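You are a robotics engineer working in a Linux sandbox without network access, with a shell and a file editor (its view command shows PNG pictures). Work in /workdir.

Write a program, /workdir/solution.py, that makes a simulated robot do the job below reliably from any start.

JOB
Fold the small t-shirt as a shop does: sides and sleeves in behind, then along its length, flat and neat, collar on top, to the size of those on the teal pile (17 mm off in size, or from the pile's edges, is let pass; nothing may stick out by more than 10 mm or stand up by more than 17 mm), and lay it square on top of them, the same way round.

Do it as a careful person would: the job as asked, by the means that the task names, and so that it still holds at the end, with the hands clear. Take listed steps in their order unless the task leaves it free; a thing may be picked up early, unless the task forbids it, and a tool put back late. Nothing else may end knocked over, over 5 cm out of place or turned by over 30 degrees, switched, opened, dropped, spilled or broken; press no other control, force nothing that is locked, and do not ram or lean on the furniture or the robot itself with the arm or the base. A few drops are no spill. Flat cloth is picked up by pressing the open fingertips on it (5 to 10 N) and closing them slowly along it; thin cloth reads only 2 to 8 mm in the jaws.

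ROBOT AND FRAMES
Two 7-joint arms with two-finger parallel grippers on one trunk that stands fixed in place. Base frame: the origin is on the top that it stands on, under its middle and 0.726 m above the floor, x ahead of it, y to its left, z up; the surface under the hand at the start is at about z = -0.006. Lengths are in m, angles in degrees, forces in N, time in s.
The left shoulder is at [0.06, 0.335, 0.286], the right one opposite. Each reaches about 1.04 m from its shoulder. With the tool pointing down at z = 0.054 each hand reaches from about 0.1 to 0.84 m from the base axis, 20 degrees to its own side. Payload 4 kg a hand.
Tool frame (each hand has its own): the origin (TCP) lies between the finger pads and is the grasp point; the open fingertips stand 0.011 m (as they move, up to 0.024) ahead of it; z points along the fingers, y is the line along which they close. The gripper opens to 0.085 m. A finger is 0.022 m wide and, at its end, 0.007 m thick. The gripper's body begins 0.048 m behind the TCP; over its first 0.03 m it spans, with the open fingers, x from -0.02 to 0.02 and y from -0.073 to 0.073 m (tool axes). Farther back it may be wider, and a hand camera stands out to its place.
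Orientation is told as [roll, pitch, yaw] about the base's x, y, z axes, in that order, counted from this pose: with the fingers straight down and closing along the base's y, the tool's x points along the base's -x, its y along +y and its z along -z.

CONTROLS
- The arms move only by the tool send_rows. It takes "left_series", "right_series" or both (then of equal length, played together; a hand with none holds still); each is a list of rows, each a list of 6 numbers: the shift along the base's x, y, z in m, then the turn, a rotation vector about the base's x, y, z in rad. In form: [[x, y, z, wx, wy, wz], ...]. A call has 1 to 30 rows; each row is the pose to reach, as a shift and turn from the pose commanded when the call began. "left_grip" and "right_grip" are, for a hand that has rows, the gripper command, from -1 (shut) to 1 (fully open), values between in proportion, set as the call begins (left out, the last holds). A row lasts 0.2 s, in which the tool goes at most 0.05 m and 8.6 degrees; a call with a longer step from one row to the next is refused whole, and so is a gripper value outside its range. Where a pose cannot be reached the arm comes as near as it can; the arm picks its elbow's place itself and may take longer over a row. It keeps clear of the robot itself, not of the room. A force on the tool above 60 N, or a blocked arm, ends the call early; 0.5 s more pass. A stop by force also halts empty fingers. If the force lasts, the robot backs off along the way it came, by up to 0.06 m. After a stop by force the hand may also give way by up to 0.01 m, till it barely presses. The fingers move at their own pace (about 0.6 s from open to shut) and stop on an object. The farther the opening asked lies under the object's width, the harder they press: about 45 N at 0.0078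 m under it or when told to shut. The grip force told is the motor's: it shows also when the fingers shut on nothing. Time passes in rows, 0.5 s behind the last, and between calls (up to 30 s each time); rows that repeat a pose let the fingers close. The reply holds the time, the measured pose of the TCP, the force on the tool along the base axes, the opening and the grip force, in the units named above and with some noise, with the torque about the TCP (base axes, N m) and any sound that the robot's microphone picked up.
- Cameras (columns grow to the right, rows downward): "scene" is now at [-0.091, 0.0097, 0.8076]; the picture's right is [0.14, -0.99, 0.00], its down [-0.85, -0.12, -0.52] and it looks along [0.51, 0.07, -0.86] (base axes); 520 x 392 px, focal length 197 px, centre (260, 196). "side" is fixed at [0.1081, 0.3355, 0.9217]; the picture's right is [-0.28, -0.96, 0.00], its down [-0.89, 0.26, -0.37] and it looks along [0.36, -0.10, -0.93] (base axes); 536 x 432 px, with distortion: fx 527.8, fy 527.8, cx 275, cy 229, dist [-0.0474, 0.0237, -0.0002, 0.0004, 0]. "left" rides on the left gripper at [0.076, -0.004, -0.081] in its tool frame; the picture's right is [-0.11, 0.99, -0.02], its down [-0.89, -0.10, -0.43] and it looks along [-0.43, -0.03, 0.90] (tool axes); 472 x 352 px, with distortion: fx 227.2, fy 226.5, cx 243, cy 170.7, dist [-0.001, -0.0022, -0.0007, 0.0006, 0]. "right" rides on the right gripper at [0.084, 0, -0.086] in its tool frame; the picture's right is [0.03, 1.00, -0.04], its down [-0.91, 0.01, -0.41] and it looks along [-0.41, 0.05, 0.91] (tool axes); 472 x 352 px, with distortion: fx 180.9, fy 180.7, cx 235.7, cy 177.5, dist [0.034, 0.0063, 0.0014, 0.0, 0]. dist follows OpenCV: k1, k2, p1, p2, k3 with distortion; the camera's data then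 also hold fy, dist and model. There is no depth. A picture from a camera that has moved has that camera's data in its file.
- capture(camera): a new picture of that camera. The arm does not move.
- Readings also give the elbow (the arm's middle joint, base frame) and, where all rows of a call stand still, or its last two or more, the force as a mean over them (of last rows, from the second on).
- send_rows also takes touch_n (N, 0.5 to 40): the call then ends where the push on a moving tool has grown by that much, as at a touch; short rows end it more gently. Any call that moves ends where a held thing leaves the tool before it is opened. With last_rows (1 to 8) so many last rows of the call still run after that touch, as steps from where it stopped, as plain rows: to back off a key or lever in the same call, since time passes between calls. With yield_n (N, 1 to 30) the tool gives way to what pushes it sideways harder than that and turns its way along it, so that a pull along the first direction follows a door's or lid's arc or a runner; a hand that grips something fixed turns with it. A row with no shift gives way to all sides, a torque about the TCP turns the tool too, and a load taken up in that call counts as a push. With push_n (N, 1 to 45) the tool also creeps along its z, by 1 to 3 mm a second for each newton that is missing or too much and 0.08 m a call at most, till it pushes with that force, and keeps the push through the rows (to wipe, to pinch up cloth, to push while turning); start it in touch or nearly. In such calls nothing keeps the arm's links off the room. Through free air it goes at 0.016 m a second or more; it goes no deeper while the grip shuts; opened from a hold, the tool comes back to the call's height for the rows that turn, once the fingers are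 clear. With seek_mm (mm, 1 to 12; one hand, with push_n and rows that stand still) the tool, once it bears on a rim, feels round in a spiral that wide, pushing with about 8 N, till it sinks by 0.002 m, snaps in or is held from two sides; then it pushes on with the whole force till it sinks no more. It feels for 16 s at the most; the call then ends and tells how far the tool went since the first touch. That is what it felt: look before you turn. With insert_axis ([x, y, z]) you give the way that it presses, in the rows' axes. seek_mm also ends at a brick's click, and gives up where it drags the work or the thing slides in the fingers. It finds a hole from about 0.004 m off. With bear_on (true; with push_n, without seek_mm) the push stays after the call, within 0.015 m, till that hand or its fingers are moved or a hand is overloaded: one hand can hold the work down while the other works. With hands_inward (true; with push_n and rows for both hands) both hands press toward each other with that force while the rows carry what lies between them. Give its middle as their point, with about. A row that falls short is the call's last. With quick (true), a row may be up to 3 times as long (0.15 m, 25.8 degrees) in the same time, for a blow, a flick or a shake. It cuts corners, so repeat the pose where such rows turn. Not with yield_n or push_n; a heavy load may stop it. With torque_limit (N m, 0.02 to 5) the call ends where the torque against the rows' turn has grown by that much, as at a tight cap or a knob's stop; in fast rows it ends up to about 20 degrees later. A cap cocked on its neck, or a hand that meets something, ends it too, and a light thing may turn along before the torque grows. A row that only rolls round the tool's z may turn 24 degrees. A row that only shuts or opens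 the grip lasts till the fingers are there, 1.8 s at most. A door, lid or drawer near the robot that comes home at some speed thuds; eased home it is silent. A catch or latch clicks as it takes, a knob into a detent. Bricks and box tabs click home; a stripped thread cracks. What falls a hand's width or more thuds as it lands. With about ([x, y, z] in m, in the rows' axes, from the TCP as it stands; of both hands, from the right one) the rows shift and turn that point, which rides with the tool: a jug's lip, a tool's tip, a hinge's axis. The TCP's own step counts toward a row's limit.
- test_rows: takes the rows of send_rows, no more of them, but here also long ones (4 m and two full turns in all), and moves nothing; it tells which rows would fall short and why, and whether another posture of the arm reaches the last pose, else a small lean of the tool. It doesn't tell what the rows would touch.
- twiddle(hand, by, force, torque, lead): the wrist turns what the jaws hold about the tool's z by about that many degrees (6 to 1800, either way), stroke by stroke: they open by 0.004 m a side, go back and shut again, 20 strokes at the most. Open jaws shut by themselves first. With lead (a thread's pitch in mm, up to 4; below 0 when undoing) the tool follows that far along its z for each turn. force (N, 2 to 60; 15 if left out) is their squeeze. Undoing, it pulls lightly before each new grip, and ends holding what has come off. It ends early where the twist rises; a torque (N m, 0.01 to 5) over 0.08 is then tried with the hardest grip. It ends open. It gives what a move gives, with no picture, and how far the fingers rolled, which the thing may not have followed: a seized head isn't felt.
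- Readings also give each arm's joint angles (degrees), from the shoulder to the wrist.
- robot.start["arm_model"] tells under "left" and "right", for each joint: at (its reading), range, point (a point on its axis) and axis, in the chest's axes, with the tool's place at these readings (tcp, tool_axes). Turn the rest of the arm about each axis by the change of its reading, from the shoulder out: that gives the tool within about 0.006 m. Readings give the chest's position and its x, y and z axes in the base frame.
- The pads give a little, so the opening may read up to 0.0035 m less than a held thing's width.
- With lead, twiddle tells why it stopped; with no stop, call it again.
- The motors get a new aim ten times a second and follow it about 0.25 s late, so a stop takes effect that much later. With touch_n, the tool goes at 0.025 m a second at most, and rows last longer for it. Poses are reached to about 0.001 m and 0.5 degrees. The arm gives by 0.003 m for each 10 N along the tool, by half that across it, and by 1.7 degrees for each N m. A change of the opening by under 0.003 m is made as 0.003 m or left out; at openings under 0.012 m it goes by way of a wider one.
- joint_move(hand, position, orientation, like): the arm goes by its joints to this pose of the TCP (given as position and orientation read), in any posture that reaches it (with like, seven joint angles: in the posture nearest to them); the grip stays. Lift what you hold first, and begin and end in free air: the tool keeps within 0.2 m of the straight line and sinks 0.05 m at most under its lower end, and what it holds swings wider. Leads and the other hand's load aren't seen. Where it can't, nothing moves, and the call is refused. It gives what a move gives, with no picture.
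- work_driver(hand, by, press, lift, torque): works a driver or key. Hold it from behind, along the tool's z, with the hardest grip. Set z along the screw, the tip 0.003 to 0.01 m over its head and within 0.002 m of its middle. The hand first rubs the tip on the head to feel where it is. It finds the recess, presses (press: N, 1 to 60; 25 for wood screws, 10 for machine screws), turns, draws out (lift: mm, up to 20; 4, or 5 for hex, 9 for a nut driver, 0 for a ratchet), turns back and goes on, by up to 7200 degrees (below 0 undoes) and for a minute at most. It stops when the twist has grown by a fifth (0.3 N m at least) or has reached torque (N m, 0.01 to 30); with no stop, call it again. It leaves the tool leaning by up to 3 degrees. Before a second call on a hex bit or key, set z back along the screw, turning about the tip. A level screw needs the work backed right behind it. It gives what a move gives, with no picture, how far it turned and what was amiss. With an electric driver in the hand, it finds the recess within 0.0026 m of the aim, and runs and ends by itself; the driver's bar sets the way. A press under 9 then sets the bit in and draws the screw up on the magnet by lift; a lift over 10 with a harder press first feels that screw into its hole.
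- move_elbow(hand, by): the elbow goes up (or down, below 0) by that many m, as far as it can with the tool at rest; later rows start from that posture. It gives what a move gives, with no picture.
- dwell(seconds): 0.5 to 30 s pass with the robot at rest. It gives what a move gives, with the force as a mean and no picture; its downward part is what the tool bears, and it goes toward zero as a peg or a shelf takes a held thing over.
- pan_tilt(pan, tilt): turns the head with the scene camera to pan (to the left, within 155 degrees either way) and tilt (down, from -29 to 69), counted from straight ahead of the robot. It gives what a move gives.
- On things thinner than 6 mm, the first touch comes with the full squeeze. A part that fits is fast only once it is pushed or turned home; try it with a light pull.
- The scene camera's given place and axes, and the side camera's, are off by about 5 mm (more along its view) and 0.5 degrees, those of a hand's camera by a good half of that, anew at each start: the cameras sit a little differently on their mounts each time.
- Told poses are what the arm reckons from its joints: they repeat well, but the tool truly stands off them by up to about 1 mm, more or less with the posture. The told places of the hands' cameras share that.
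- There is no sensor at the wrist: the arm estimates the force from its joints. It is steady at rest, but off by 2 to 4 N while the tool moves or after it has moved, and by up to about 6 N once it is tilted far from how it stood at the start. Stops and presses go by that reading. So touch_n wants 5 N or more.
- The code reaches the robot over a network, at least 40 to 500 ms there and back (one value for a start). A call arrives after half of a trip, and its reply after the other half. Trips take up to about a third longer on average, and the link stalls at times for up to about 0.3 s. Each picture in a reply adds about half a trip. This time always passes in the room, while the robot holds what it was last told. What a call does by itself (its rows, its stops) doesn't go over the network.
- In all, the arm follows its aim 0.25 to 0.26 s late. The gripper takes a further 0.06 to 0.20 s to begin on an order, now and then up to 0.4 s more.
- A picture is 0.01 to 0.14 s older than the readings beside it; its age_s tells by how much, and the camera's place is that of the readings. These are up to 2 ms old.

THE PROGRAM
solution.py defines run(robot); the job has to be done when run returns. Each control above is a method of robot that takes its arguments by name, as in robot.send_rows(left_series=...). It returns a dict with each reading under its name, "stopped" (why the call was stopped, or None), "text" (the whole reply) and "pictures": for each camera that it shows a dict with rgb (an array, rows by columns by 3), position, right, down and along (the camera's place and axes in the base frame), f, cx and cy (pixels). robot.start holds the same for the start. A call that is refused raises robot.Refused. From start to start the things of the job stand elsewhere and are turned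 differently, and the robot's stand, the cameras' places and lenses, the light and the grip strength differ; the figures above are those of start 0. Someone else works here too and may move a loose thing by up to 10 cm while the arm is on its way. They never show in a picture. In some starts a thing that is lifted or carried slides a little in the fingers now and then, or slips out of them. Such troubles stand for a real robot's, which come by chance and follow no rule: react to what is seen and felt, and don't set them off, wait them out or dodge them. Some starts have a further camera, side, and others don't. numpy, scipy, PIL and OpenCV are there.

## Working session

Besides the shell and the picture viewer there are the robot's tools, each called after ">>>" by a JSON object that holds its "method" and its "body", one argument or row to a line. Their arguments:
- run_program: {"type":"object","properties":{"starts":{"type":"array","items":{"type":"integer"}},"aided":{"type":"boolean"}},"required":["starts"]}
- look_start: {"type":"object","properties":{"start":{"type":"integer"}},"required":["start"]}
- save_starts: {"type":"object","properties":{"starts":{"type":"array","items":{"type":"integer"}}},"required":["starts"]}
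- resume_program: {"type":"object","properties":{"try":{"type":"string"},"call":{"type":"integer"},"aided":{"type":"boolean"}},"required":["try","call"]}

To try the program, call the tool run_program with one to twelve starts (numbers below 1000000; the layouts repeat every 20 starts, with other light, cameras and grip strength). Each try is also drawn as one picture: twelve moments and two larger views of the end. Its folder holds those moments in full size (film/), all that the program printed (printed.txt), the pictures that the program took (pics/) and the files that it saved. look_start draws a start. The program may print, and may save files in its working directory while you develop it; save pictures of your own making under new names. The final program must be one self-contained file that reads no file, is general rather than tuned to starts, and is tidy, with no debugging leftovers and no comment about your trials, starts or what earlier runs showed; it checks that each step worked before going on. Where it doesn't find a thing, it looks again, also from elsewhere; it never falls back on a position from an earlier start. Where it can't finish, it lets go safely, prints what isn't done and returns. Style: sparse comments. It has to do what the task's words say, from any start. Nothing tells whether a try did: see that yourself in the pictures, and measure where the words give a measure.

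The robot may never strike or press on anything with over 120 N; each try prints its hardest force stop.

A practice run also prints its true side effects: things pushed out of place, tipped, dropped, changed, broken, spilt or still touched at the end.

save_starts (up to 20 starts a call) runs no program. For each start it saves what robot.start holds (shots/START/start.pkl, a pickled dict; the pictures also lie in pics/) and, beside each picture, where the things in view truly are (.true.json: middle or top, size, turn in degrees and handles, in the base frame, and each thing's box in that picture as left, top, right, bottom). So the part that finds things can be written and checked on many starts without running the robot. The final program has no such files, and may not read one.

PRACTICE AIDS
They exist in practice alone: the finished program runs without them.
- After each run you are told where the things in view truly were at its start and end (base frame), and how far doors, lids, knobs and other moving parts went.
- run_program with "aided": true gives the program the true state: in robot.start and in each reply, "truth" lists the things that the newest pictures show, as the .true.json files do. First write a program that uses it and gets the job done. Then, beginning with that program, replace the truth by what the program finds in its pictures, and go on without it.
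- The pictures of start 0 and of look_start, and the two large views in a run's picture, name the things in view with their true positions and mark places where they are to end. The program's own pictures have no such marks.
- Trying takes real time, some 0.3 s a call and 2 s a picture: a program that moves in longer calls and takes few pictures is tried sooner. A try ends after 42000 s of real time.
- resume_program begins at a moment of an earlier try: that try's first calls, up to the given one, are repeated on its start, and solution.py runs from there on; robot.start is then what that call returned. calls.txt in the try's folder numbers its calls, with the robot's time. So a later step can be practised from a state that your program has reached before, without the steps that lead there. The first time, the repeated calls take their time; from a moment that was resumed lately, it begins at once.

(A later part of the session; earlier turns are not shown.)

View /workdir/a.png

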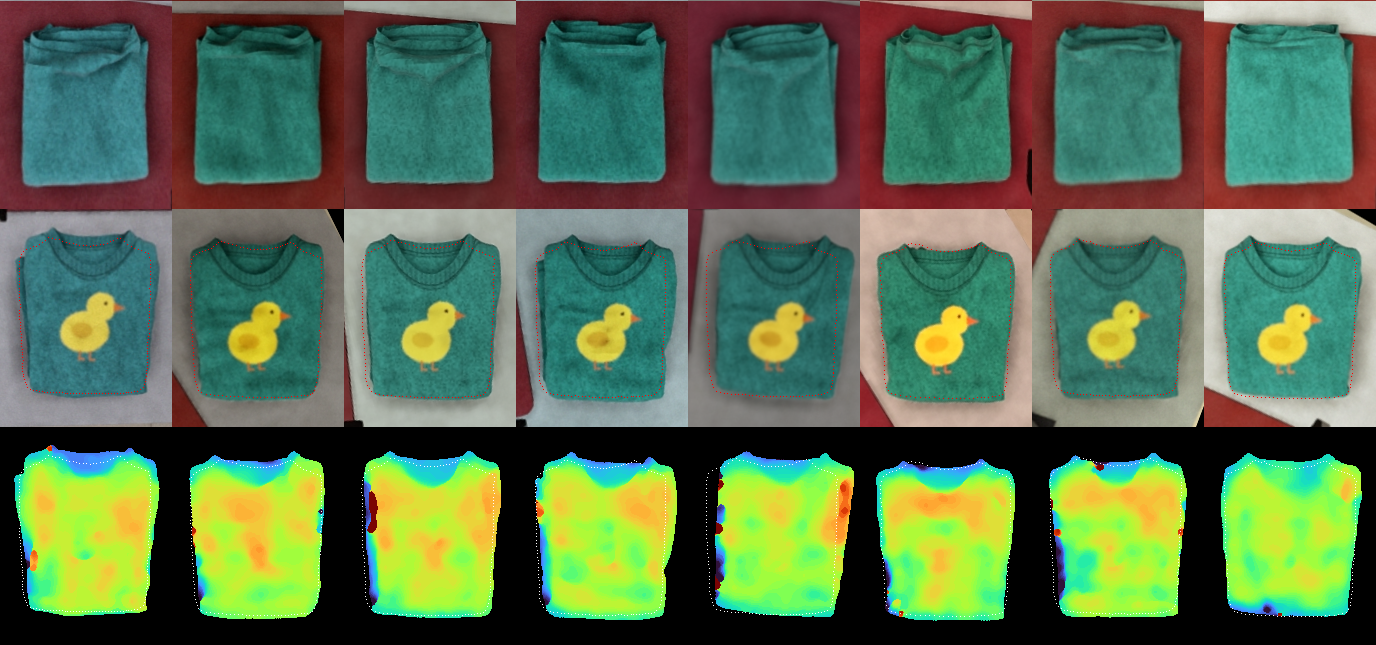

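```bash
cd /workdir && ls && wc -l src/*.py && cat src/d_job.py
```

```text
a.png
b.png
build.sh
dev
m0.png
m1.png
m2.png
m3.png
pics
runs
shots
solution.py
src
src_014
src_onehand
start0
vis.py
  117 src/a_geom.py
  243 src/b_vision.py
  254 src/c_arms.py
  412 src/d_job.py
    1 src/variants.py
   45 src/z_dev.py
 1072 total


class Job:
    def __init__(self, robot):
        self.robot = robot
        self.arms = Arms(robot)
        self.correction = np.zeros(6)
        self.mat = 0.0
        self.turned_in = set()
        self.left_to_do = ['find the shirt and the pile', 'fold the sides in', 'fold the shirt along its length',
                           'turn it about', 'lay it on the pile', 'have it lie flat and square on the pile']
        tip, axes = self.arms.pose('right')
        camera = robot.start['pictures']['right']
        self.lens = axes.T @ (np.array(camera['position']) - tip)
        self.squint = np.degrees(np.arccos(axes[:, 2] @ camera['along']))
        self.half_view = np.degrees(np.arctan2(camera['cy'] - 12, camera['f']))

    def work(self):
        for step in (self.explore, self.fold_sides, self.fold_length, self.turn_about, self.stack, self.tidy):
            step()
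            self.left_to_do.pop(0)

    # Looking

    def snap(self, camera='right'):
        picture = self.robot.capture(camera=camera)['pictures'][camera]
        return View(picture, self.correction, self.arms.bodies('right')) if camera == 'right' else View(picture)

    def look(self, tip, x, clear_of=None):
        """A picture from the right hand, with the left one drawn aside if asked."""
        goals = {'right': (tip, tool_axes(x))}
        if clear_of is not None:
            goals['left'] = np.array([0.42, max(clear_of[1] + 0.34, 0.22), 0.24]), tool_axes(turn(UP, 50)[:, 0])
        self.arms.travel(goals, {h: OPEN for h in goals})
        return self.snap()

    def look_down(self, point, height, x, clear_of=None, back=11):
        """A picture with the lens straight above the point, looking back by so many degrees."""
        x = x + np.tan(np.radians(self.squint - back)) * UP
        return self.look(point + height * UP - tool_axes(x) @ self.lens, x, clear_of)

    def look_along(self, shirt, aside, height):
        """A picture of the shirt's whole length."""
        point = shirt.level(self.mat).at(0.37, aside)
        return self.look_down(point, height, shirt.u, clear_of=point, back=self.half_view - 18)

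    def outlooks(self):
        yield [View(p) for p in self.robot.start['pictures'].values()]
        for y in (-0.3, 0.0, -0.55):
            yield [self.look(np.array([0.45, y, 0.3]), np.array([1.0, 0, 0]), clear_of=np.array([0.4, 0.15, 0])), self.snap('scene')]
        for pan in (-35, 35):
            self.robot.pan_tilt(pan=pan, tilt=55)
            yield [self.snap('scene')]

    def search(self, name, z, fits):
        for views in self.outlooks():
            found = [p for view in views for p in view.patches(z)
                     if 0.15 < p.middle[0] < 0.75 and abs(p.middle[1]) < 0.8 and fits(p)]
            if found:
                return max(found, key=lambda p: p.area * p.free.mean()).middle
        raise GiveUp('%s was not found' % name)

    def find_shirt(self, middle):
        """The flat shirt's frame, from the middle of its hem, and its patch."""
        frame = Frame(middle - [0.23, 0, 0], [1, 0, 0])
        for attempt in range(5):
            patch = self.look_along(frame, -0.05 * (-1) ** attempt, 0.39 + 0.015 * attempt).patch_at(frame.level(self.mat).at(0.23, 0, FLAT))
            if patch is None:
                continue
            try:
                frame = flat_frame(patch).level(self.mat)
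            except Unseen:
                frame = Frame(patch.middle - 0.23 * frame.u, frame.u)
                continue
            if patch.free.mean() > 0.7 and frame.of(patch.outline[~patch.free])[0].max(initial=0) < 0.24:
                return frame, patch
        raise GiveUp('the shirt could not be made out')

    def find_pile(self, middle, x, top=None):
        """The top shirt's frame, width and length."""
        for attempt in range(4):
            height = 0.28 + 0.03 * attempt
            other = self.look_down(middle - 0.09 * np.array([0, np.sign(middle[1]), 0]), height, x) if top is None else None
            view = self.look_down(middle, height, x)
            found = [p for p in view.patches(middle[2]) if 0.012 < p.area < 0.08 and p.print_place() is not None]
            if not found:
                continue
            patch = max(found, key=lambda p: p.depth(middle))
            off, middle = np.linalg.norm(patch.middle - middle), patch.middle
            if off > 0.035 or patch.free.mean() < 0.85:
                continue
            try:
                z = top_height(view, other, middle) if top is None else top
                frame, width, length = folded_frame(Patch(view, patch.border, z - 0.005))
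            except Unseen:
                continue
            return frame.level(z), width, length
        raise GiveUp('the pile could not be made out')

    def explore(self):
        middle = self.search('the shirt', FLAT, lambda p: 0.06 < p.area < 0.3 and p.print_place() is None)
        pile = self.search('the pile', 0.03, lambda p: 0.012 < p.area < 0.09 and p.print_place() is not None)
        shirt, patch = self.find_shirt(middle)
        if abs(bearing(shirt.u)) > 45:
            raise GiveUp('the shirt is turned too far for the arms')
        views = [patch.view, self.look(shirt.at(0.25, -0.13, 0.26), -shirt.v)]
        self.mat = self.arms.feel_height('right', shirt.at(0.14, -0.2), shirt.u)
        views.append(self.look(shirt.at(0.25, -0.08, 0.15), shirt.v))
        patches = [view.patch_at(shirt.level(self.mat).at(0.23, 0, FLAT)) for view in views]
        if None in patches:
            raise Unseen('the shirt is out of view')
        self.correction = calibrate(patches, self.mat + FLAT)
        patch = Patch(patch.view, patch.border, self.mat + FLAT)
        self.shirt = flat_frame(patch).level(self.mat)
        self.flat = self.shirt.of(patch.edge)
        self.collar = self.flat[0].max()
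        self.pile, self.width, self.length = self.find_pile(pile, LEFTWARD)

    def survey(self):
        """The shirt's outline now. Its frame is followed by the part of the first outline that no fold has touched."""
        v = self.flat[1]
        known = (abs(v) < 0.07) | ~np.isin(np.sign(v), list(self.turned_in))
        for attempt in range(4):
            view = self.look_along(self.shirt, 0, 0.37 + 0.015 * attempt)
            try:
                frame, gap = follow(view, self.shirt, self.flat[0][known], self.flat[1][known], FLAT)
            except Unseen:
                continue
            moved = np.linalg.norm(frame.origin - self.shirt.origin)
            if gap < 0.006 + 0.002 * attempt:
                self.shirt, self.patch = frame, view.patch_at(frame.at(0.2, 0, FLAT))
                hem = moved < 0.03 and self.look(frame.at(0.15, 0, 0.26), frame.u).patch_at(frame.at(0.1, 0, FLAT))
                if hem:
                    return np.vstack([p.edge[end * (frame.of(p.edge)[0] - 0.2) > 0] for p, end in ((self.patch, 1), (hem, -1))])
        raise GiveUp('the shirt no longer lies as it should')

    def unmoved(self, patch):
        """Whether the right hand sees the patch's edge where it was."""
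        view = self.snap()
        points = patch.edge[np.linalg.norm(patch.edge - view.place, axis=1) < 0.28]
        points = points[view.sees(points)]
        if len(points) < 60:
            return True
        edges = [p.outline for p in view.patches(patch.z)]
        return bool(edges) and np.percentile(cKDTree(np.vstack(edges)).query(points)[0], 75) < 0.021

    def find_bundle(self, middle, toward):
        """Finds the folded shirt on the mat, and makes sure that it is still folded."""
        for attempt in range(4):
            view = self.look(middle + 0.035 * self.shirt.u + (0.18 + 0.03 * attempt) * UP, self.shirt.u, clear_of=middle)
            patch = view.patch_at(middle)
            if patch is None:
                continue
            middle = patch.middle
            with suppress(Unseen):
                frame, width, length = folded_frame(patch, toward)
                if patch.free.mean() > 0.85 and max(abs(width - self.width), abs(length - self.length)) < 0.045:
                    self.patch, self.bundle = patch, (frame.level(self.mat), width, length)
                    return
        raise GiveUp("no folded shirt of the pile's size lies on the mat")

    # Handling

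    def pinch(self, pinches):
        """Takes hold with every hand given, or with none."""
        arms = self.arms
        for hand, (_, axes) in arms.leaned({h: (p.point, p.axes) for h, p in pinches.items()}).items():
            pinches[hand].axes = axes
        arms.spread_elbows()
        try:
            arms.travel({h: p.pose(p.opening, 0.05) for h, p in pinches.items()}, {h: p.opening for h, p in pinches.items()})
            if 'right' in pinches and not self.unmoved(self.patch):
                return False
            arms.trace([{h: p.pose(p.opening, z) for h, p in pinches.items()} for z in (0.03, 0.015, 0.007, 0.003, 0, -0.0015)])
        except Blocked:
            arms.rise(pinches, 0.05)
            return False
        openings = {h: np.linspace(p.opening, 0.004, 4) for h, p in pinches.items()}
        for k in range(3):
            arms.send({h: [np.r_[p.pose(openings[h][k + 1], 0)[0] - p.pose(openings[h][k], 0)[0], 0, 0, 0]] for h, p in pinches.items()},
                      {h: max(openings[h][k + 1], 0.0125) if k < 2 else 0 for h in pinches})
        if arms.now['stopped']:
            arms.grip({h: 0 for h in pinches})
        if all(arms.holds(h) for h in pinches):
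            return True
        arms.let_go({h: p.outward for h, p in pinches.items()}, 0.02, 0.03)
        return False

    def overhang(self, side):
        """Where to take the hem's corner and the sleeve's tip on this side, as far as they still lie out."""
        u, v = self.shirt.of(self.outline)
        v = side * v
        low = (u > 0.01) & (u < 0.12) & (v > 0.04)
        tip = np.argmax(v + 0.3 * u - (u < 0.45 * self.collar))
        spots = {'hem': (0.02, np.polyval(straight(u[low], v[low]), 0.02) + 0.002), 'sleeve': (u[tip] + 0.003, v[tip] - 0.007)}
        return {part: spot for part, spot in spots.items() if spot[1] > self.width / 2 + 0.028}

    def fold_sides(self):
        arms, misses = self.arms, 0
        for _ in range(10):
            self.outline = self.survey()
            with suppress(Unseen):
                sides = [side for side in (-1, 1) if self.overhang(side)]
                if not sides:
                    return
                misses = 0 if self.turn_in(sides[0], 0.003 * min(misses, 2)) else misses + 1
            if misses:
                arms.trace([{h: arms.aloft(h, *arms.pose(h)) for h in SIDE}])
        raise GiveUp('a side would not stay folded in')

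    def turn_in(self, side, deeper):
        """Turns one side over onto the back."""
        shirt, outward = self.shirt, side * self.shirt.v
        pinches, arcs = {}, {}
        taper = (FLAPS['sleeve'].crease[side] - FLAPS['hem'].crease[side]) / (0.72 * self.collar)
        for part, (along, edge) in self.overhang(side).items():
            flap = FLAPS[part]
            hand = 'left' if (part == 'hem') == (side < 0) else 'right'
            while self.arms.room(hand, shirt.at(along + 0.085 * flap.camera, side * edge)) < 0.085:
                along += 0.005
            pinch = pinches[hand] = Pinch(shirt.at(along, side * edge), outward, flap.camera * shirt.u, flap.inside + deeper)
            radius = max(edge - pinch.inside - self.width / 2 - flap.crease[side], 0.01)
            start, inward = pinch.point - pinch.inside * outward, taper * shirt.u - outward
            arcs[hand] = [(start + radius * (1 - np.cos(np.pi * t)) * inward + (0.8 * (radius + 0.003) * np.sin(np.pi * t) + flap.height * t) * UP,
                           tool_axes(pinch.x, (pinch.tilt + flap.tilt) * t - pinch.tilt, outward)) for t in np.r_[fractions(12), np.ones(4)]]
        if not self.pinch(pinches):
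            return False
        self.turned_in.add(side)
        over = self.arms.carry([dict(zip(arcs, poses)) for poses in zip(*arcs.values())], turn_back_before=0.45)
        self.arms.let_go({h: -outward if over else outward for h in pinches}, 0.02, 0.035)
        return over

    def fold_length(self):
        for attempt in range(4):
            if self.turn_up(0.003 * min(attempt, 2)):
                return self.find_bundle(self.shirt.at(0.74 * self.collar, 0, FOLDED), self.shirt.u)
            self.fold_sides()
        raise GiveUp('the hem could not be brought up')

    def turn_up(self, deeper):
        """Takes both corners of the hem and lays them on the shoulders."""
        arms, shirt = self.arms, self.shirt
        strip, width = squared_up(shirt, self.outline, 0.01, 0.1)
        u, v = shirt.of(self.outline)
        chest = v[abs(u - 0.85 * self.collar) < 0.02]
        middle = (np.median(chest[chest > 0]) + np.median(chest[chest < 0])) / 2

        def across(side, t):
            return side * turn(UP, -side * HEM_YAW * (1 - 1.5 * t)) @ shirt.v - 0.08 * UP

        if not self.pinch({h: Pinch(strip.at(-0.002, side * (width / 2 - 0.022)), -turn(UP, -side * HEM_YAW) @ shirt.u, across(side, 0),
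                                    HEM_BITE + deeper, tilt=10, thick=0.004) for h, side in SIDE.items()}):
            return False

        def arc(hand, t):
            start = arms.pose(hand)[0]
            end = shirt.at(self.collar - HEM_SHORT - deeper, middle + strip.of(start)[1], 0.02)
            place = start + (end - start) * (1 - np.cos(np.pi * t)) / 2 + 0.135 * np.sin(np.pi * t) ** 1.3 * UP
            return place, tool_axes(across(SIDE[hand], t), 30 * t - 10, -shirt.u)

        over = arms.carry([{h: arc(h, t) for h in SIDE} for t in fractions(20)], turn_back_before=0.75)
        arms.let_go({h: shirt.u if over else -shirt.u for h in SIDE}, 0.024, 0.03)
        return over

    def turn_about(self):
        """Tows the folded shirt round on the mat until its fold points away from the robot."""
        arms = self.arms
        hub = np.r_[0.42, np.clip(self.shirt.at(0.2, 0)[1], -0.1, 0.08), self.mat + 0.012]
        for _ in range(4):
            bundle = self.bundle[0]
            middle, toward = self.patch.middle, bundle.u
            if self.pinch({'right': Pinch(bundle.origin, -bundle.u, -bundle.v, FOLD_BITE + 0.004, outside=0.014, thick=0.008)}):
                tip, axes = arms.pose('right')
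                start = hub - 0.11 * bundle.u
                path = [(tip + (start - tip) * t, axes) for t in fractions(6)]
                path += [(hub + turn(UP, a) @ (start - hub), turn(UP, a) @ axes) for a in (-bearing(-bundle.u) % 360 + 12) * fractions(24)]
                with suppress(Slipped):
                    arms.trace([{'right': pose} for pose in path])
                tip, axes = arms.pose('right')
                toward = np.cross(UP, axes[:, 0])
                middle = tip + 0.085 * toward
                arms.let_go({'right': -toward}, 0.03, 0.03)
            self.find_bundle(middle, toward)
            if abs(bearing(-self.bundle[0].u)) < 35:
                return
        raise GiveUp('the folded shirt could not be turned')

    def stack(self):
        self.arms.spread_elbows()
        for _ in range(3):
            pile = self.pile_as_seen = self.find_pile(self.pile.at(self.length / 2, 0), -LEFTWARD, self.pile.origin[2])[0]
            if max(np.linalg.norm(pile.at(u, 0) - self.pile.at(u, 0)) for u in (0, self.length)) > 0.01:
                self.pile = pile
            if self.carry_over():
                return
            self.find_bundle(self.patch.middle, self.bundle[0].u)
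        raise GiveUp('the folded shirt could not be carried')

    def carry_over(self):
        """Lifts the shirt by the corners of its fold until it hangs, and takes it to the pile."""
        arms, pile = self.arms, self.pile
        bundle, width, _ = self.bundle
        hang = self.collar / 2 - FOLD_BITE + 0.009
        leans = dict(LEANS, left=np.clip(self.leans_in_descent(hang, LEANS)['left'][-1], LEANS['left'], 24))
        first = {h: np.clip(min(needed) - SQUEEZE, 9.5, 24) for h, needed in self.leans_in_descent(hang, leans).items()}
        pinches = {h: Pinch(bundle.at(0, -side * (width / 2 - 0.025)), -bundle.u, turn(bundle.u, side * first[h]) @ bundle.v,
                            FOLD_BITE, outside=0.014, tilt=10, thick=0.008) for h, side in SIDE.items()}
        arms.travel({'right': pinches['right'].pose(0, 0.2)})
        if not self.pinch(pinches):
            return False
        left, right = (arms.pose(h)[0] for h in SIDE)
        half = np.linalg.norm(left - right) / 2
        lift = [((left + right) / 2 + bundle.u * 0.5 * hang * t ** 1.5 + (hang + 0.075) * t * UP, -bundle.u, 25 * t - 10)
                for t in np.sin(np.pi / 2 * np.r_[0.03, fractions(12)])]
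        start, end, swing = lift[-1][0], self.descent(half, hang, 0)[0][0], bearing(pile.u) - bearing(-bundle.u)
        across = [(start + (end - start) * t, turn(UP, swing * t) @ -bundle.u, 15 + (LAY_TILT - 15) * t)
                  for t in (1 - np.cos(np.pi * fractions(30))) / 2]
        if not arms.carry(arms.abreast(lift, half, leans), arms.abreast(across, half, leans), turn_back_before=1.0):
            arms.let_go({h: -bundle.u for h in SIDE}, 0.03, 0.03)
            return False
        self.lay(half, hang, leans)
        return True

    def descent(self, half, hang, aside):
        """The course that lays the hanging shirt on the pile collar first, with the collar moved aside."""
        line = Frame(self.pile.at((self.length - hang + FOLD_BITE) / 2 + 0.004, LAY_ASIDE), self.pile.u + aside / hang * self.pile.v)
        over = hang + 0.001
        while np.linalg.norm(line.at(over + 0.01, half, hang) - self.arms.shoulder['left']) > REACH[1] + HAND - 0.004 and over > hang - 0.064:
            over -= 0.002
        above, touching, lying = line.at(over + 0.01, 0, hang + 0.045), line.at(over, 0, hang - 0.003), line.at(0, 0, 0.019)
        return [(tip, line.u, LAY_TILT) for tip in (*np.linspace(above, touching, 5, endpoint=False), *np.linspace(touching, lying, 21))]

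    def leans_in_descent(self, hang, wished):
        stations = self.arms.abreast(self.descent(0.06, hang, 0)[::5], 0.06, wished)
        return {h: [np.degrees(np.arcsin(-side * station[h][1][:, 2] @ self.pile.v)) for station in stations] for h, side in SIDE.items()}

    def lay(self, half, hang, leans):
        """Lays most of the shirt down, does it over if the shoulders land off the middle, then lays the rest."""
        arms, aside = self.arms, 0.0
        for attempt in range(3):
            stations = arms.abreast(self.descent(half, hang, aside), half, leans)
            most, rest = stations[:-5], stations[-5:]
            arms.carry(most, turn_back_before=0.0)
            astray = self.astray() if attempt < 2 and all(arms.holds(h) for h in SIDE) else 0
            if abs(astray) < ASTRAY or not arms.carry(most[::-1], turn_back_before=1.0):
                break
            aside -= astray
        arms.carry(rest, turn_back_before=0.0)
        arms.let_go({h: -self.pile.u for h in SIDE}, 0.032, 0.022)

    def astray(self):
        """How far to the left the shoulders lie. One that does not show is judged from the other."""
        overhang = {}
        for hand, side in SIDE.items():
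            patch = self.snap(hand).patch_at(self.pile.at(0.7 * self.length, 0, 0.01))
            if patch is None:
                return 0
            u, v = self.pile.of(patch.edge)
            overhang[side] = (side * v[u > 0.92 * self.length]).max(initial=0) - self.width / 2
        side = max(overhang, key=overhang.get)
        return side * np.clip(min((overhang[side] - overhang[-side]) / 2, overhang[side] - 0.004), 0, 0.025)

    def tidy(self):
        """Tucks in what hangs over the pile's sides, pats the shirt flat and measures it against the pile."""
        self.arms.travel({'left': (np.array([0.42, 0.22, 0.24]), tool_axes(turn(UP, -60)[:, 0]))})
        for round_ in range(3):
            u, v = self.inspect()
            out = abs(v) > self.width / 2 + OVERHANG
            if round_ == 2 or round_ and out.sum() < 10:
                break
            self.arms.spread_elbows()
            for side in (1, -1):
                if (out & (side * v > 0)).sum() >= 5:
                    self.tuck(side, u[out & (side * v > 0)], (side * v).max())
            self.pat()
        off = max(-u.min(), u.max() - self.length, abs(v).max() - self.width / 2)
        if off > 0.02:
            raise GiveUp('it hangs about %.0f mm over an edge' % (1000 * off))

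    def inspect(self):
        """The outline of the pile with the shirt on it, in the pile's frame."""
        middle = self.pile.at(self.length / 2, 0, 0.02)
        for height in (0.29, 0.33):
            patch = self.look_down(middle, height, -LEFTWARD).patch_at(middle)
            if patch is not None and patch.print_place() is not None:
                return self.pile_as_seen.of(patch.edge)
        raise GiveUp('the shirt does not show face up on the pile')

    def tuck(self, side, stretch, outmost):
        """Pushes a stretch of one side back to the pile's edge with the fingers' narrow faces."""
        pile, axes = self.pile, tool_axes(-self.pile.v)
        outside, inside = side * (outmost + 0.025), side * (self.width / 2 + 0.011 - min(0.5 * (outmost - self.width / 2), 0.014))
        n = int(np.ptp(stretch) / 0.05) + 1
        strokes = (outside, 0.06), (outside, 0.02), *np.linspace((outside, -0.008), (inside, 0.008), 6)
        places = [pile.at(u, v, z) for u in stretch.min() + np.ptp(stretch) * (fractions(n) - 0.5 / n) for v, z in strokes + strokes[2::-1]]
        self.arms.travel({'right': (places[0], axes)}, {'right': 0.018})
        self.arms.trace([{'right': (place, axes)} for place in places])

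    def pat(self):
        pile, axes = self.pile, tool_axes(-self.pile.v)
        spots = [(u * self.length, v * self.width) for v in (0.11, -0.11, -0.33, 0.33) for u in (0.24, 0.73)]
        self.arms.travel({'right': (pile.at(*spots[0], 0.08), axes)}, {'right': 0.05})
        self.arms.trace([{'right': (pile.at(*spot, z), axes)} for spot in spots for z in (0.06, 0.035, 0.02, 0.009, 0.009, 0.03, 0.06)])


def run(robot):
    job = Job(robot)
    try:
        job.work()
    except Exception as trouble:
        print('Not done: %s (%s).' % ('; '.join(job.left_to_do), trouble))
        job.arms.withdraw(job.mat + 0.06)
```

```bash
cd /workdir && cat src/a_geom.py src/b_vision.py
```

```text
"""Folds the small t-shirt and lays it on the pile.

The shirt lies face down. Both hands fold its sides in and bring the hem up to the collar. The right
hand turns it about on the mat, both lift it by the fold and lay it face up on the pile, and the
right hand neatens it there.
"""
from collections import namedtuple
from contextlib import suppress

import cv2
import numpy as np
from scipy.optimize import least_squares, minimize
from scipy.spatial import cKDTree
from scipy.spatial.transform import Rotation as Rot

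UP = np.array([0.0, 0.0, 1.0])
LEFTWARD = np.array([0.0, 1.0, 0.0])
TOOL_DOWN = np.diag([-1.0, 1.0, -1.0])
OTHER = {'left': 'right', 'right': 'left'}
SIDE = {'left': 1, 'right': -1}
OPEN = 0.085
TIP = 0.024               # TCP to the ends of the nearly shut fingers
HAND = 0.3335             # wrist to fingertips
REACH = (0.265, 0.705)    # usable distance from shoulder to wrist
WRIST_GAP = 0.175         # least distance between the wrists
CLEAR = 0.165             # fingertips this high pass over the things beside the mat
LEANS = {'left': 17, 'right': 12}    # outward, when the hands work side by side
SQUEEZE = 3               # they lean this much further once they hold the fold, which keeps the sides in

FLAT = 0.007              # height of the flat shirt's outline
FOLDED = 0.014            # height of the folded shirt's outline
BEND = 0.010              # held cloth bends this far beyond the fingertips
HEM_BITE = 0.026          # how far inside its edge the hem is taken
HEM_YAW = 20              # the hem's corners are taken this much askew
HEM_SHORT = 0.020         # the hem is let go this far before the collar
FOLD_BITE = 0.032         # how far inside its edge the fold is taken
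LAY_TILT = 30             # of the fingers, while the shirt is laid down
LAY_ASIDE = -0.004        # the hands' offset from the pile's middle line
ASTRAY = 0.006            # shoulders this far off that line are laid anew
OVERHANG = 0.013          # cloth this far over the pile's side is tucked in

# For each part of a side: the bite, the crease's offset on either side, the height and tilt at which it
# is let go, and the way along the shirt that the hand's camera faces. The creases taper to hide the hem.
Flap = namedtuple('Flap', 'inside crease height tilt camera')
FLAPS = {'hem': Flap(inside=0.028, crease={-1: -0.017, 1: -0.008}, height=0.012, tilt=4, camera=-1),
         'sleeve': Flap(inside=0.024, crease={-1: 0.006, 1: 0.0035}, height=0.018, tilt=15, camera=1)}


class GiveUp(Exception):
    """The job cannot go on."""


class Unseen(GiveUp):
    """A picture does not show what is looked for."""


class Slipped(GiveUp):
    """Cloth has left the fingers."""


class Blocked(GiveUp):
    """A move did not get to its end."""


def unit(v):
    v = np.asarray(v, float)
    return v / np.linalg.norm(v)


def turn(axis, degrees):
    return Rot.from_rotvec(unit(axis) * np.radians(degrees)).as_matrix()


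def bearing(v):
    return np.degrees(np.arctan2(v[1], v[0]))


def fractions(n):
    return np.arange(1, n + 1) / n


def tool_axes(x, tilt=0.0, toward=None):
    """Fingers down with the tool's x as given, then tilted about it to point toward a side."""
    x = unit(x)
    z = unit(x * x[2] - UP)
    if tilt:
        z = turn(x, tilt * np.sign(np.cross(x, z) @ toward)) @ z
    return np.stack([x, np.cross(z, x), z], 1)


def pointing(z, edge):
    """Fingers pointing along z and closing across an edge that runs toward the camera's side."""
    z = unit(z)
    y = unit(np.cross(z, edge))
    return np.stack([np.cross(y, z), y, z], 1)


class Frame:
    """Level axes on a shirt: u runs toward the collar, v to the left of that."""

    def __init__(self, origin, u):
        self.origin = np.array(origin, float)
        self.u = unit([u[0], u[1], 0.0])
        self.v = np.cross(UP, self.u)

    def at(self, u, v, z=0.0):
        return self.origin + u * self.u + v * self.v + z * UP

    def of(self, points):
        return (points - self.origin) @ self.u, (points - self.origin) @ self.v

    def mirrored(self, points):
        return points - 2 * self.of(points)[1][:, None] * self.v

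    def level(self, z):
        return Frame([*self.origin[:2], z], self.u)


def square(n):
    return np.ones((n, n), np.uint8)


class View:
    """A picture with its camera's place, corrected by a shift and a turn, and with convex bodies that hide parts of it."""
    FINE = 3

    def __init__(self, picture, correction=np.zeros(6), bodies=()):
        self.picture = picture
        self.rgb = cv2.GaussianBlur(np.asarray(picture['rgb'], np.float32), (0, 0), 0.8)
        self.focal = np.array([picture['f'], picture.get('fy') or picture['f']], float)
        self.centre = np.array([picture['cx'], picture['cy']], float)
        self.dist = np.array(picture.get('dist', np.zeros(5)), float)
        self.correct(correction)
        hidden = np.zeros(self.rgb.shape[:2], np.uint8)
        for corners in bodies:
            cv2.fillConvexPoly(hidden, cv2.convexHull(np.clip(self.pixels(corners), -9999, 9999).astype(np.int32)), 1)
        self.blocked = cv2.dilate(hidden, square(13 if correction.any() else 23)) > 0
        rim = np.r_[-6:6]
        self.blocked[rim] = self.blocked[:, rim] = True
        self.borders = self.cloth_borders()

    def correct(self, correction):
        axes = np.array([self.picture[k] for k in ('right', 'down', 'along')], float).T
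        self.place = np.array(self.picture['position'], float) + axes @ correction[:3]
        self.axes = axes @ Rot.from_rotvec(correction[3:]).as_matrix()

    def pixels(self, points):
        d = (np.asarray(points) - self.place) @ self.axes
        x, y = (d[..., k] / np.maximum(d[..., 2], 1e-3) for k in (0, 1))
        k1, k2, p1, p2, k3 = self.dist
        r2 = np.minimum(x * x + y * y, 4.0)
        gain = 1 + k1 * r2 + k2 * r2 ** 2 + k3 * r2 ** 3
        bent = [x * gain + 2 * p1 * x * y + p2 * (r2 + 2 * x * x), y * gain + p1 * (r2 + 2 * y * y) + 2 * p2 * x * y]
        return np.stack(bent, -1) * self.focal + self.centre

    def points(self, pixels, z):
        """Where the rays through these pixels meet the level z."""
        bent = (np.reshape(pixels, (-1, 1, 2)) - self.centre) / self.focal
        rays = np.c_[cv2.undistortPoints(bent, np.eye(3), self.dist)[:, 0], np.ones(len(bent))] @ self.axes.T
        return self.place + rays * ((z - self.place[2]) / np.minimum(rays[:, 2:], -0.05))

    def sample(self, image, pixels):
        column, row = np.clip(np.round(pixels), 0, np.array(image.shape[1::-1]) - 1).astype(int).T
        return image[row, column]

    def sees(self, points):
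        return ~self.sample(self.blocked, self.pixels(points))

    def cloth_borders(self):
        """The borders of all teal patches, each set halfway between the colours on its two sides."""
        n = self.FINE
        r, g, b = cv2.split(cv2.resize(self.rgb, None, fx=n, fy=n))
        teal = ((np.minimum(g, 1.2 * b) - r) / (g + r + 20) > 0.15).astype(np.uint8)
        teal = cv2.morphologyEx(teal, cv2.MORPH_OPEN, square(3 * n))
        tint = (g + b) / 2 - r
        halfway = (cv2.dilate(tint, square(7 * n)) + cv2.erode(tint, square(7 * n))) / 2
        mask = cv2.erode(teal, square(5 * n)) | (cv2.dilate(teal, square(5 * n)) & (tint > halfway))
        mask = cv2.morphologyEx(mask, cv2.MORPH_OPEN, square(n))
        found = cv2.findContours(mask, cv2.RETR_EXTERNAL, cv2.CHAIN_APPROX_NONE)[0]
        return [(c[:, 0] + 0.5) / n - 0.5 for c in found if cv2.contourArea(c) > 100 * n * n]

    def patches(self, z):
        return [Patch(self, border, z) for border in self.borders]

    def patch_at(self, point, within=0.12):
        """The sizeable patch that covers this point or comes nearest to it, if any."""
        found = [p for p in self.patches(point[2]) if p.area > 0.008 and p.depth(point) > -within]
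        return max(found, key=lambda p: p.depth(point), default=None)


class Patch:
    """A teal patch of a view, laid on a level. Its edge leaves out what the fingers or the frame cut."""

    def __init__(self, view, border, z):
        self.view, self.border, self.z = view, border, z
        self.free = ~view.sample(view.blocked, border)
        self.outline = view.points(border, z)
        self.edge = self.outline[self.free]
        self.polygon = self.outline[:, :2].astype(np.float32)
        m = cv2.moments(self.polygon)
        self.area = m['m00']
        self.middle = np.array([m['m10'] / max(self.area, 1e-9), m['m01'] / max(self.area, 1e-9), z])

    def depth(self, point):
        return cv2.pointPolygonTest(self.polygon, (float(point[0]), float(point[1])), True)

    def print_place(self):
        """The middle of the yellow print, if it shows."""
        r, g, b = cv2.split(self.view.rgb)
        inside = cv2.fillPoly(np.zeros(r.shape, np.uint8), [np.round(self.border).astype(np.int32)], 1)
        rows, columns = np.nonzero((inside > 0) & (np.minimum(r, g) > 1.5 * b + 20))
        if len(rows) < 0.01 * inside.sum():
            return None
        return self.view.points(np.c_[columns, rows], self.z).mean(0)


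def calibrate(patches, z):
    """The correction of the hand camera that makes several views of one flat outline agree."""
    def misfit(x):
        correction = x * [0.003, 0.003, 0.005, 0.005, 0.005, 0.005]
        for p in patches:
            p.view.correct(correction)
        outlines = [p.view.points(p.border, z) for p in patches]
        gaps = []
        for p, a in zip(patches, outlines):
            tree = cKDTree(a)
            normals = np.cross(np.roll(a, 9, 0) - np.roll(a, -9, 0), UP)
            normals /= np.linalg.norm(normals, axis=1, keepdims=True) + 1e-9
            for q, b in zip(patches, outlines):
                if q is not p:
                    if (p, q) not in pairs:
                        distance, near = tree.query(b)
                        keep = np.flatnonzero(q.free & p.free[near] & (distance < limit))[::8]
                        pairs[p, q] = near[keep], keep
                    near, keep = pairs[p, q]
                    gaps.append(((b[keep] - a[near]) * normals[near]).sum(1))
        return np.r_[np.concatenate(gaps) / 0.005, x]

    x = np.zeros(6)
    for limit in (0.025, 0.012, 0.005, 0.003):
        pairs = {}
        x = least_squares(misfit, x).x
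    misfit(x)
    return x * [0.003, 0.003, 0.005, 0.005, 0.005, 0.005]


def straight(x, y):
    """Slope and offset of the line that most of the points follow."""
    if len(x) < 10 or np.ptp(x) < 0.02:
        raise Unseen('an edge is hidden')
    line = np.array([0.0, np.median(y)])
    for scale in (0.02, 0.008, 0.003, 0.002):
        line = np.polyfit(x, y, 1, w=1 / (1 + ((y - np.polyval(line, x)) / scale) ** 2))
    return line


def squared_up(frame, edge, near, far):
    """The frame moved to the middle of the straight end, along the sides as they run from near to far."""
    for _ in range(3):
        u, v = frame.of(edge)
        band = (u > near) & (u < far)
        left, right = (straight(u[band & (s * v > 0)], v[band & (s * v > 0)]) for s in (1, -1))
        slope, offset = (left + right) / 2
        width = np.polyval(left - right, (near + far) / 2)
        end = (u < (near + far) / 2) & (abs(v - offset) < 0.38 * width)
        start = np.polyval(straight(v[end], u[end]), offset)
        frame = Frame(frame.at(start, offset + slope * start), frame.u + slope * frame.v)
    return frame, width


def flat_frame(patch):
    """The frame of a spread shirt: along its mirror axis, from the hem."""
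    tree, points = cKDTree(patch.edge), patch.edge[::4]

    def axis(x):
        axes = turn(UP, x[1])
        return Frame(patch.middle + x[0] * axes[:, 1], axes[:, 0])

    def misfit(x, step=1, hidden=0.002):
        mirrored = axis(x).mirrored(points[::step])
        gaps = np.minimum(tree.query(mirrored, distance_upper_bound=0.02)[0], 0.02)
        return np.where(patch.view.sees(mirrored), gaps, hidden).mean()

    x = min((np.array([offset, angle]) for offset in np.arange(-0.04, 0.041, 0.01) for angle in range(0, 180, 3)),
            key=lambda x: misfit(x, 5, 0.012))
    fit = minimize(misfit, x, method='Nelder-Mead', options={'initial_simplex': x + [[0, 0], [0.004, 0], [0, 1]], 'xatol': 0.01, 'fatol': 1e-6})
    if fit.fun > 0.006:
        raise Unseen('the shirt does not show spread out')
    frame = axis(fit.x)
    u, v = frame.of(patch.edge)
    if u[abs(v).argmax()] < 0:
        frame, u = Frame(frame.origin, -frame.u), -u
    hem = (u < 0.7 * u.min()) & (abs(v) < 0.25 * np.ptp(v))
    return Frame(frame.at(straight(v[hem], u[hem])[1], 0), frame.u)


def folded_frame(patch, toward=None):
    """Frame (from the middle of the fold), width and length of a folded shirt.

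    The collar lies roughly in the direction given, or else at the ragged end farther from the print.
    """
    def like_collar(direction):
        if toward is not None:
            return toward @ direction
        u, v = Frame(patch.middle, direction).of(patch.edge)
        end = (u > 0) & (abs(v) < 0.4 * np.ptp(v))
        raggedness = np.abs(u[end] - np.polyval(straight(v[end], u[end]), v[end])).mean()
        return raggedness + 0.1 * (patch.middle - patch.print_place()) @ direction

    angle = cv2.minAreaRect(patch.polygon)[2]
    frame = Frame(patch.middle, max((turn(UP, angle + 90 * k)[:, 0] for k in range(4)), key=like_collar))
    u = frame.of(patch.edge)[0]
    frame, width = squared_up(Frame(frame.at(u.min(), 0), frame.u), patch.edge, 0.12 * np.ptp(u), 0.8 * np.ptp(u))
    return frame, width, frame.of(patch.edge)[0].max()


def top_height(first, second, middle):
    """The level at which two views of a patterned top agree."""
    grid = np.arange(-0.06, 0.06, 0.002)
    pixels = first.pixels(np.array([middle + [x, y, 0] for x in grid for y in grid]))
    pixels = pixels[~first.sample(first.blocked, pixels)]
    colours = first.sample(first.rgb, pixels).sum(1)

    def likeness(z):
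        there = second.pixels(first.points(pixels, z))
        seen = ~second.sample(second.blocked, there)
        return np.corrcoef(colours[seen], second.sample(second.rgb, there[seen]).sum(1))[0, 1] if seen.sum() > 300 else -1

    score, z = max((likeness(z), z) for z in np.arange(-0.005, 0.12, 0.001))
    if score < 0.5:
        raise Unseen('the top of the pile is hidden')
    return z


def follow(view, frame, u, v, z):
    """Fits known outline points to a new view: the moved frame, and how far off they then lie."""
    edges = [p.edge for p in view.patches(frame.origin[2] + z)]
    if not edges:
        raise Unseen('no cloth is in view')
    tree = cKDTree(np.vstack(edges))
    step = max(1, len(u) // 150)

    def moved(x):
        return Frame(frame.at(x[0], x[1]), turn(UP, 250 * x[2]) @ frame.u)

    def gaps(x):
        points = moved(x).at(u[::step, None], v[::step, None], z)
        return np.where(view.sees(points), np.minimum(tree.query(points)[0], 0.03), np.nan)

    def misfit(x):
        return np.nan_to_num(gaps(x), nan=0.012).mean()

    shifts = np.arange(-0.12, 0.121, 0.02)
    x = min(([a, b, c] for a in shifts for b in shifts for c in shifts[2:-2:2]), key=misfit)
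    seen = np.isfinite(gaps(x))
    if seen.mean() < 0.3:
        raise Unseen('too little of the outline shows')
    fit = least_squares(lambda y: np.nan_to_num(gaps(y)[seen], nan=0.002), x, loss='soft_l1', f_scale=0.002)
    return moved(fit.x), np.median(fit.fun)
```

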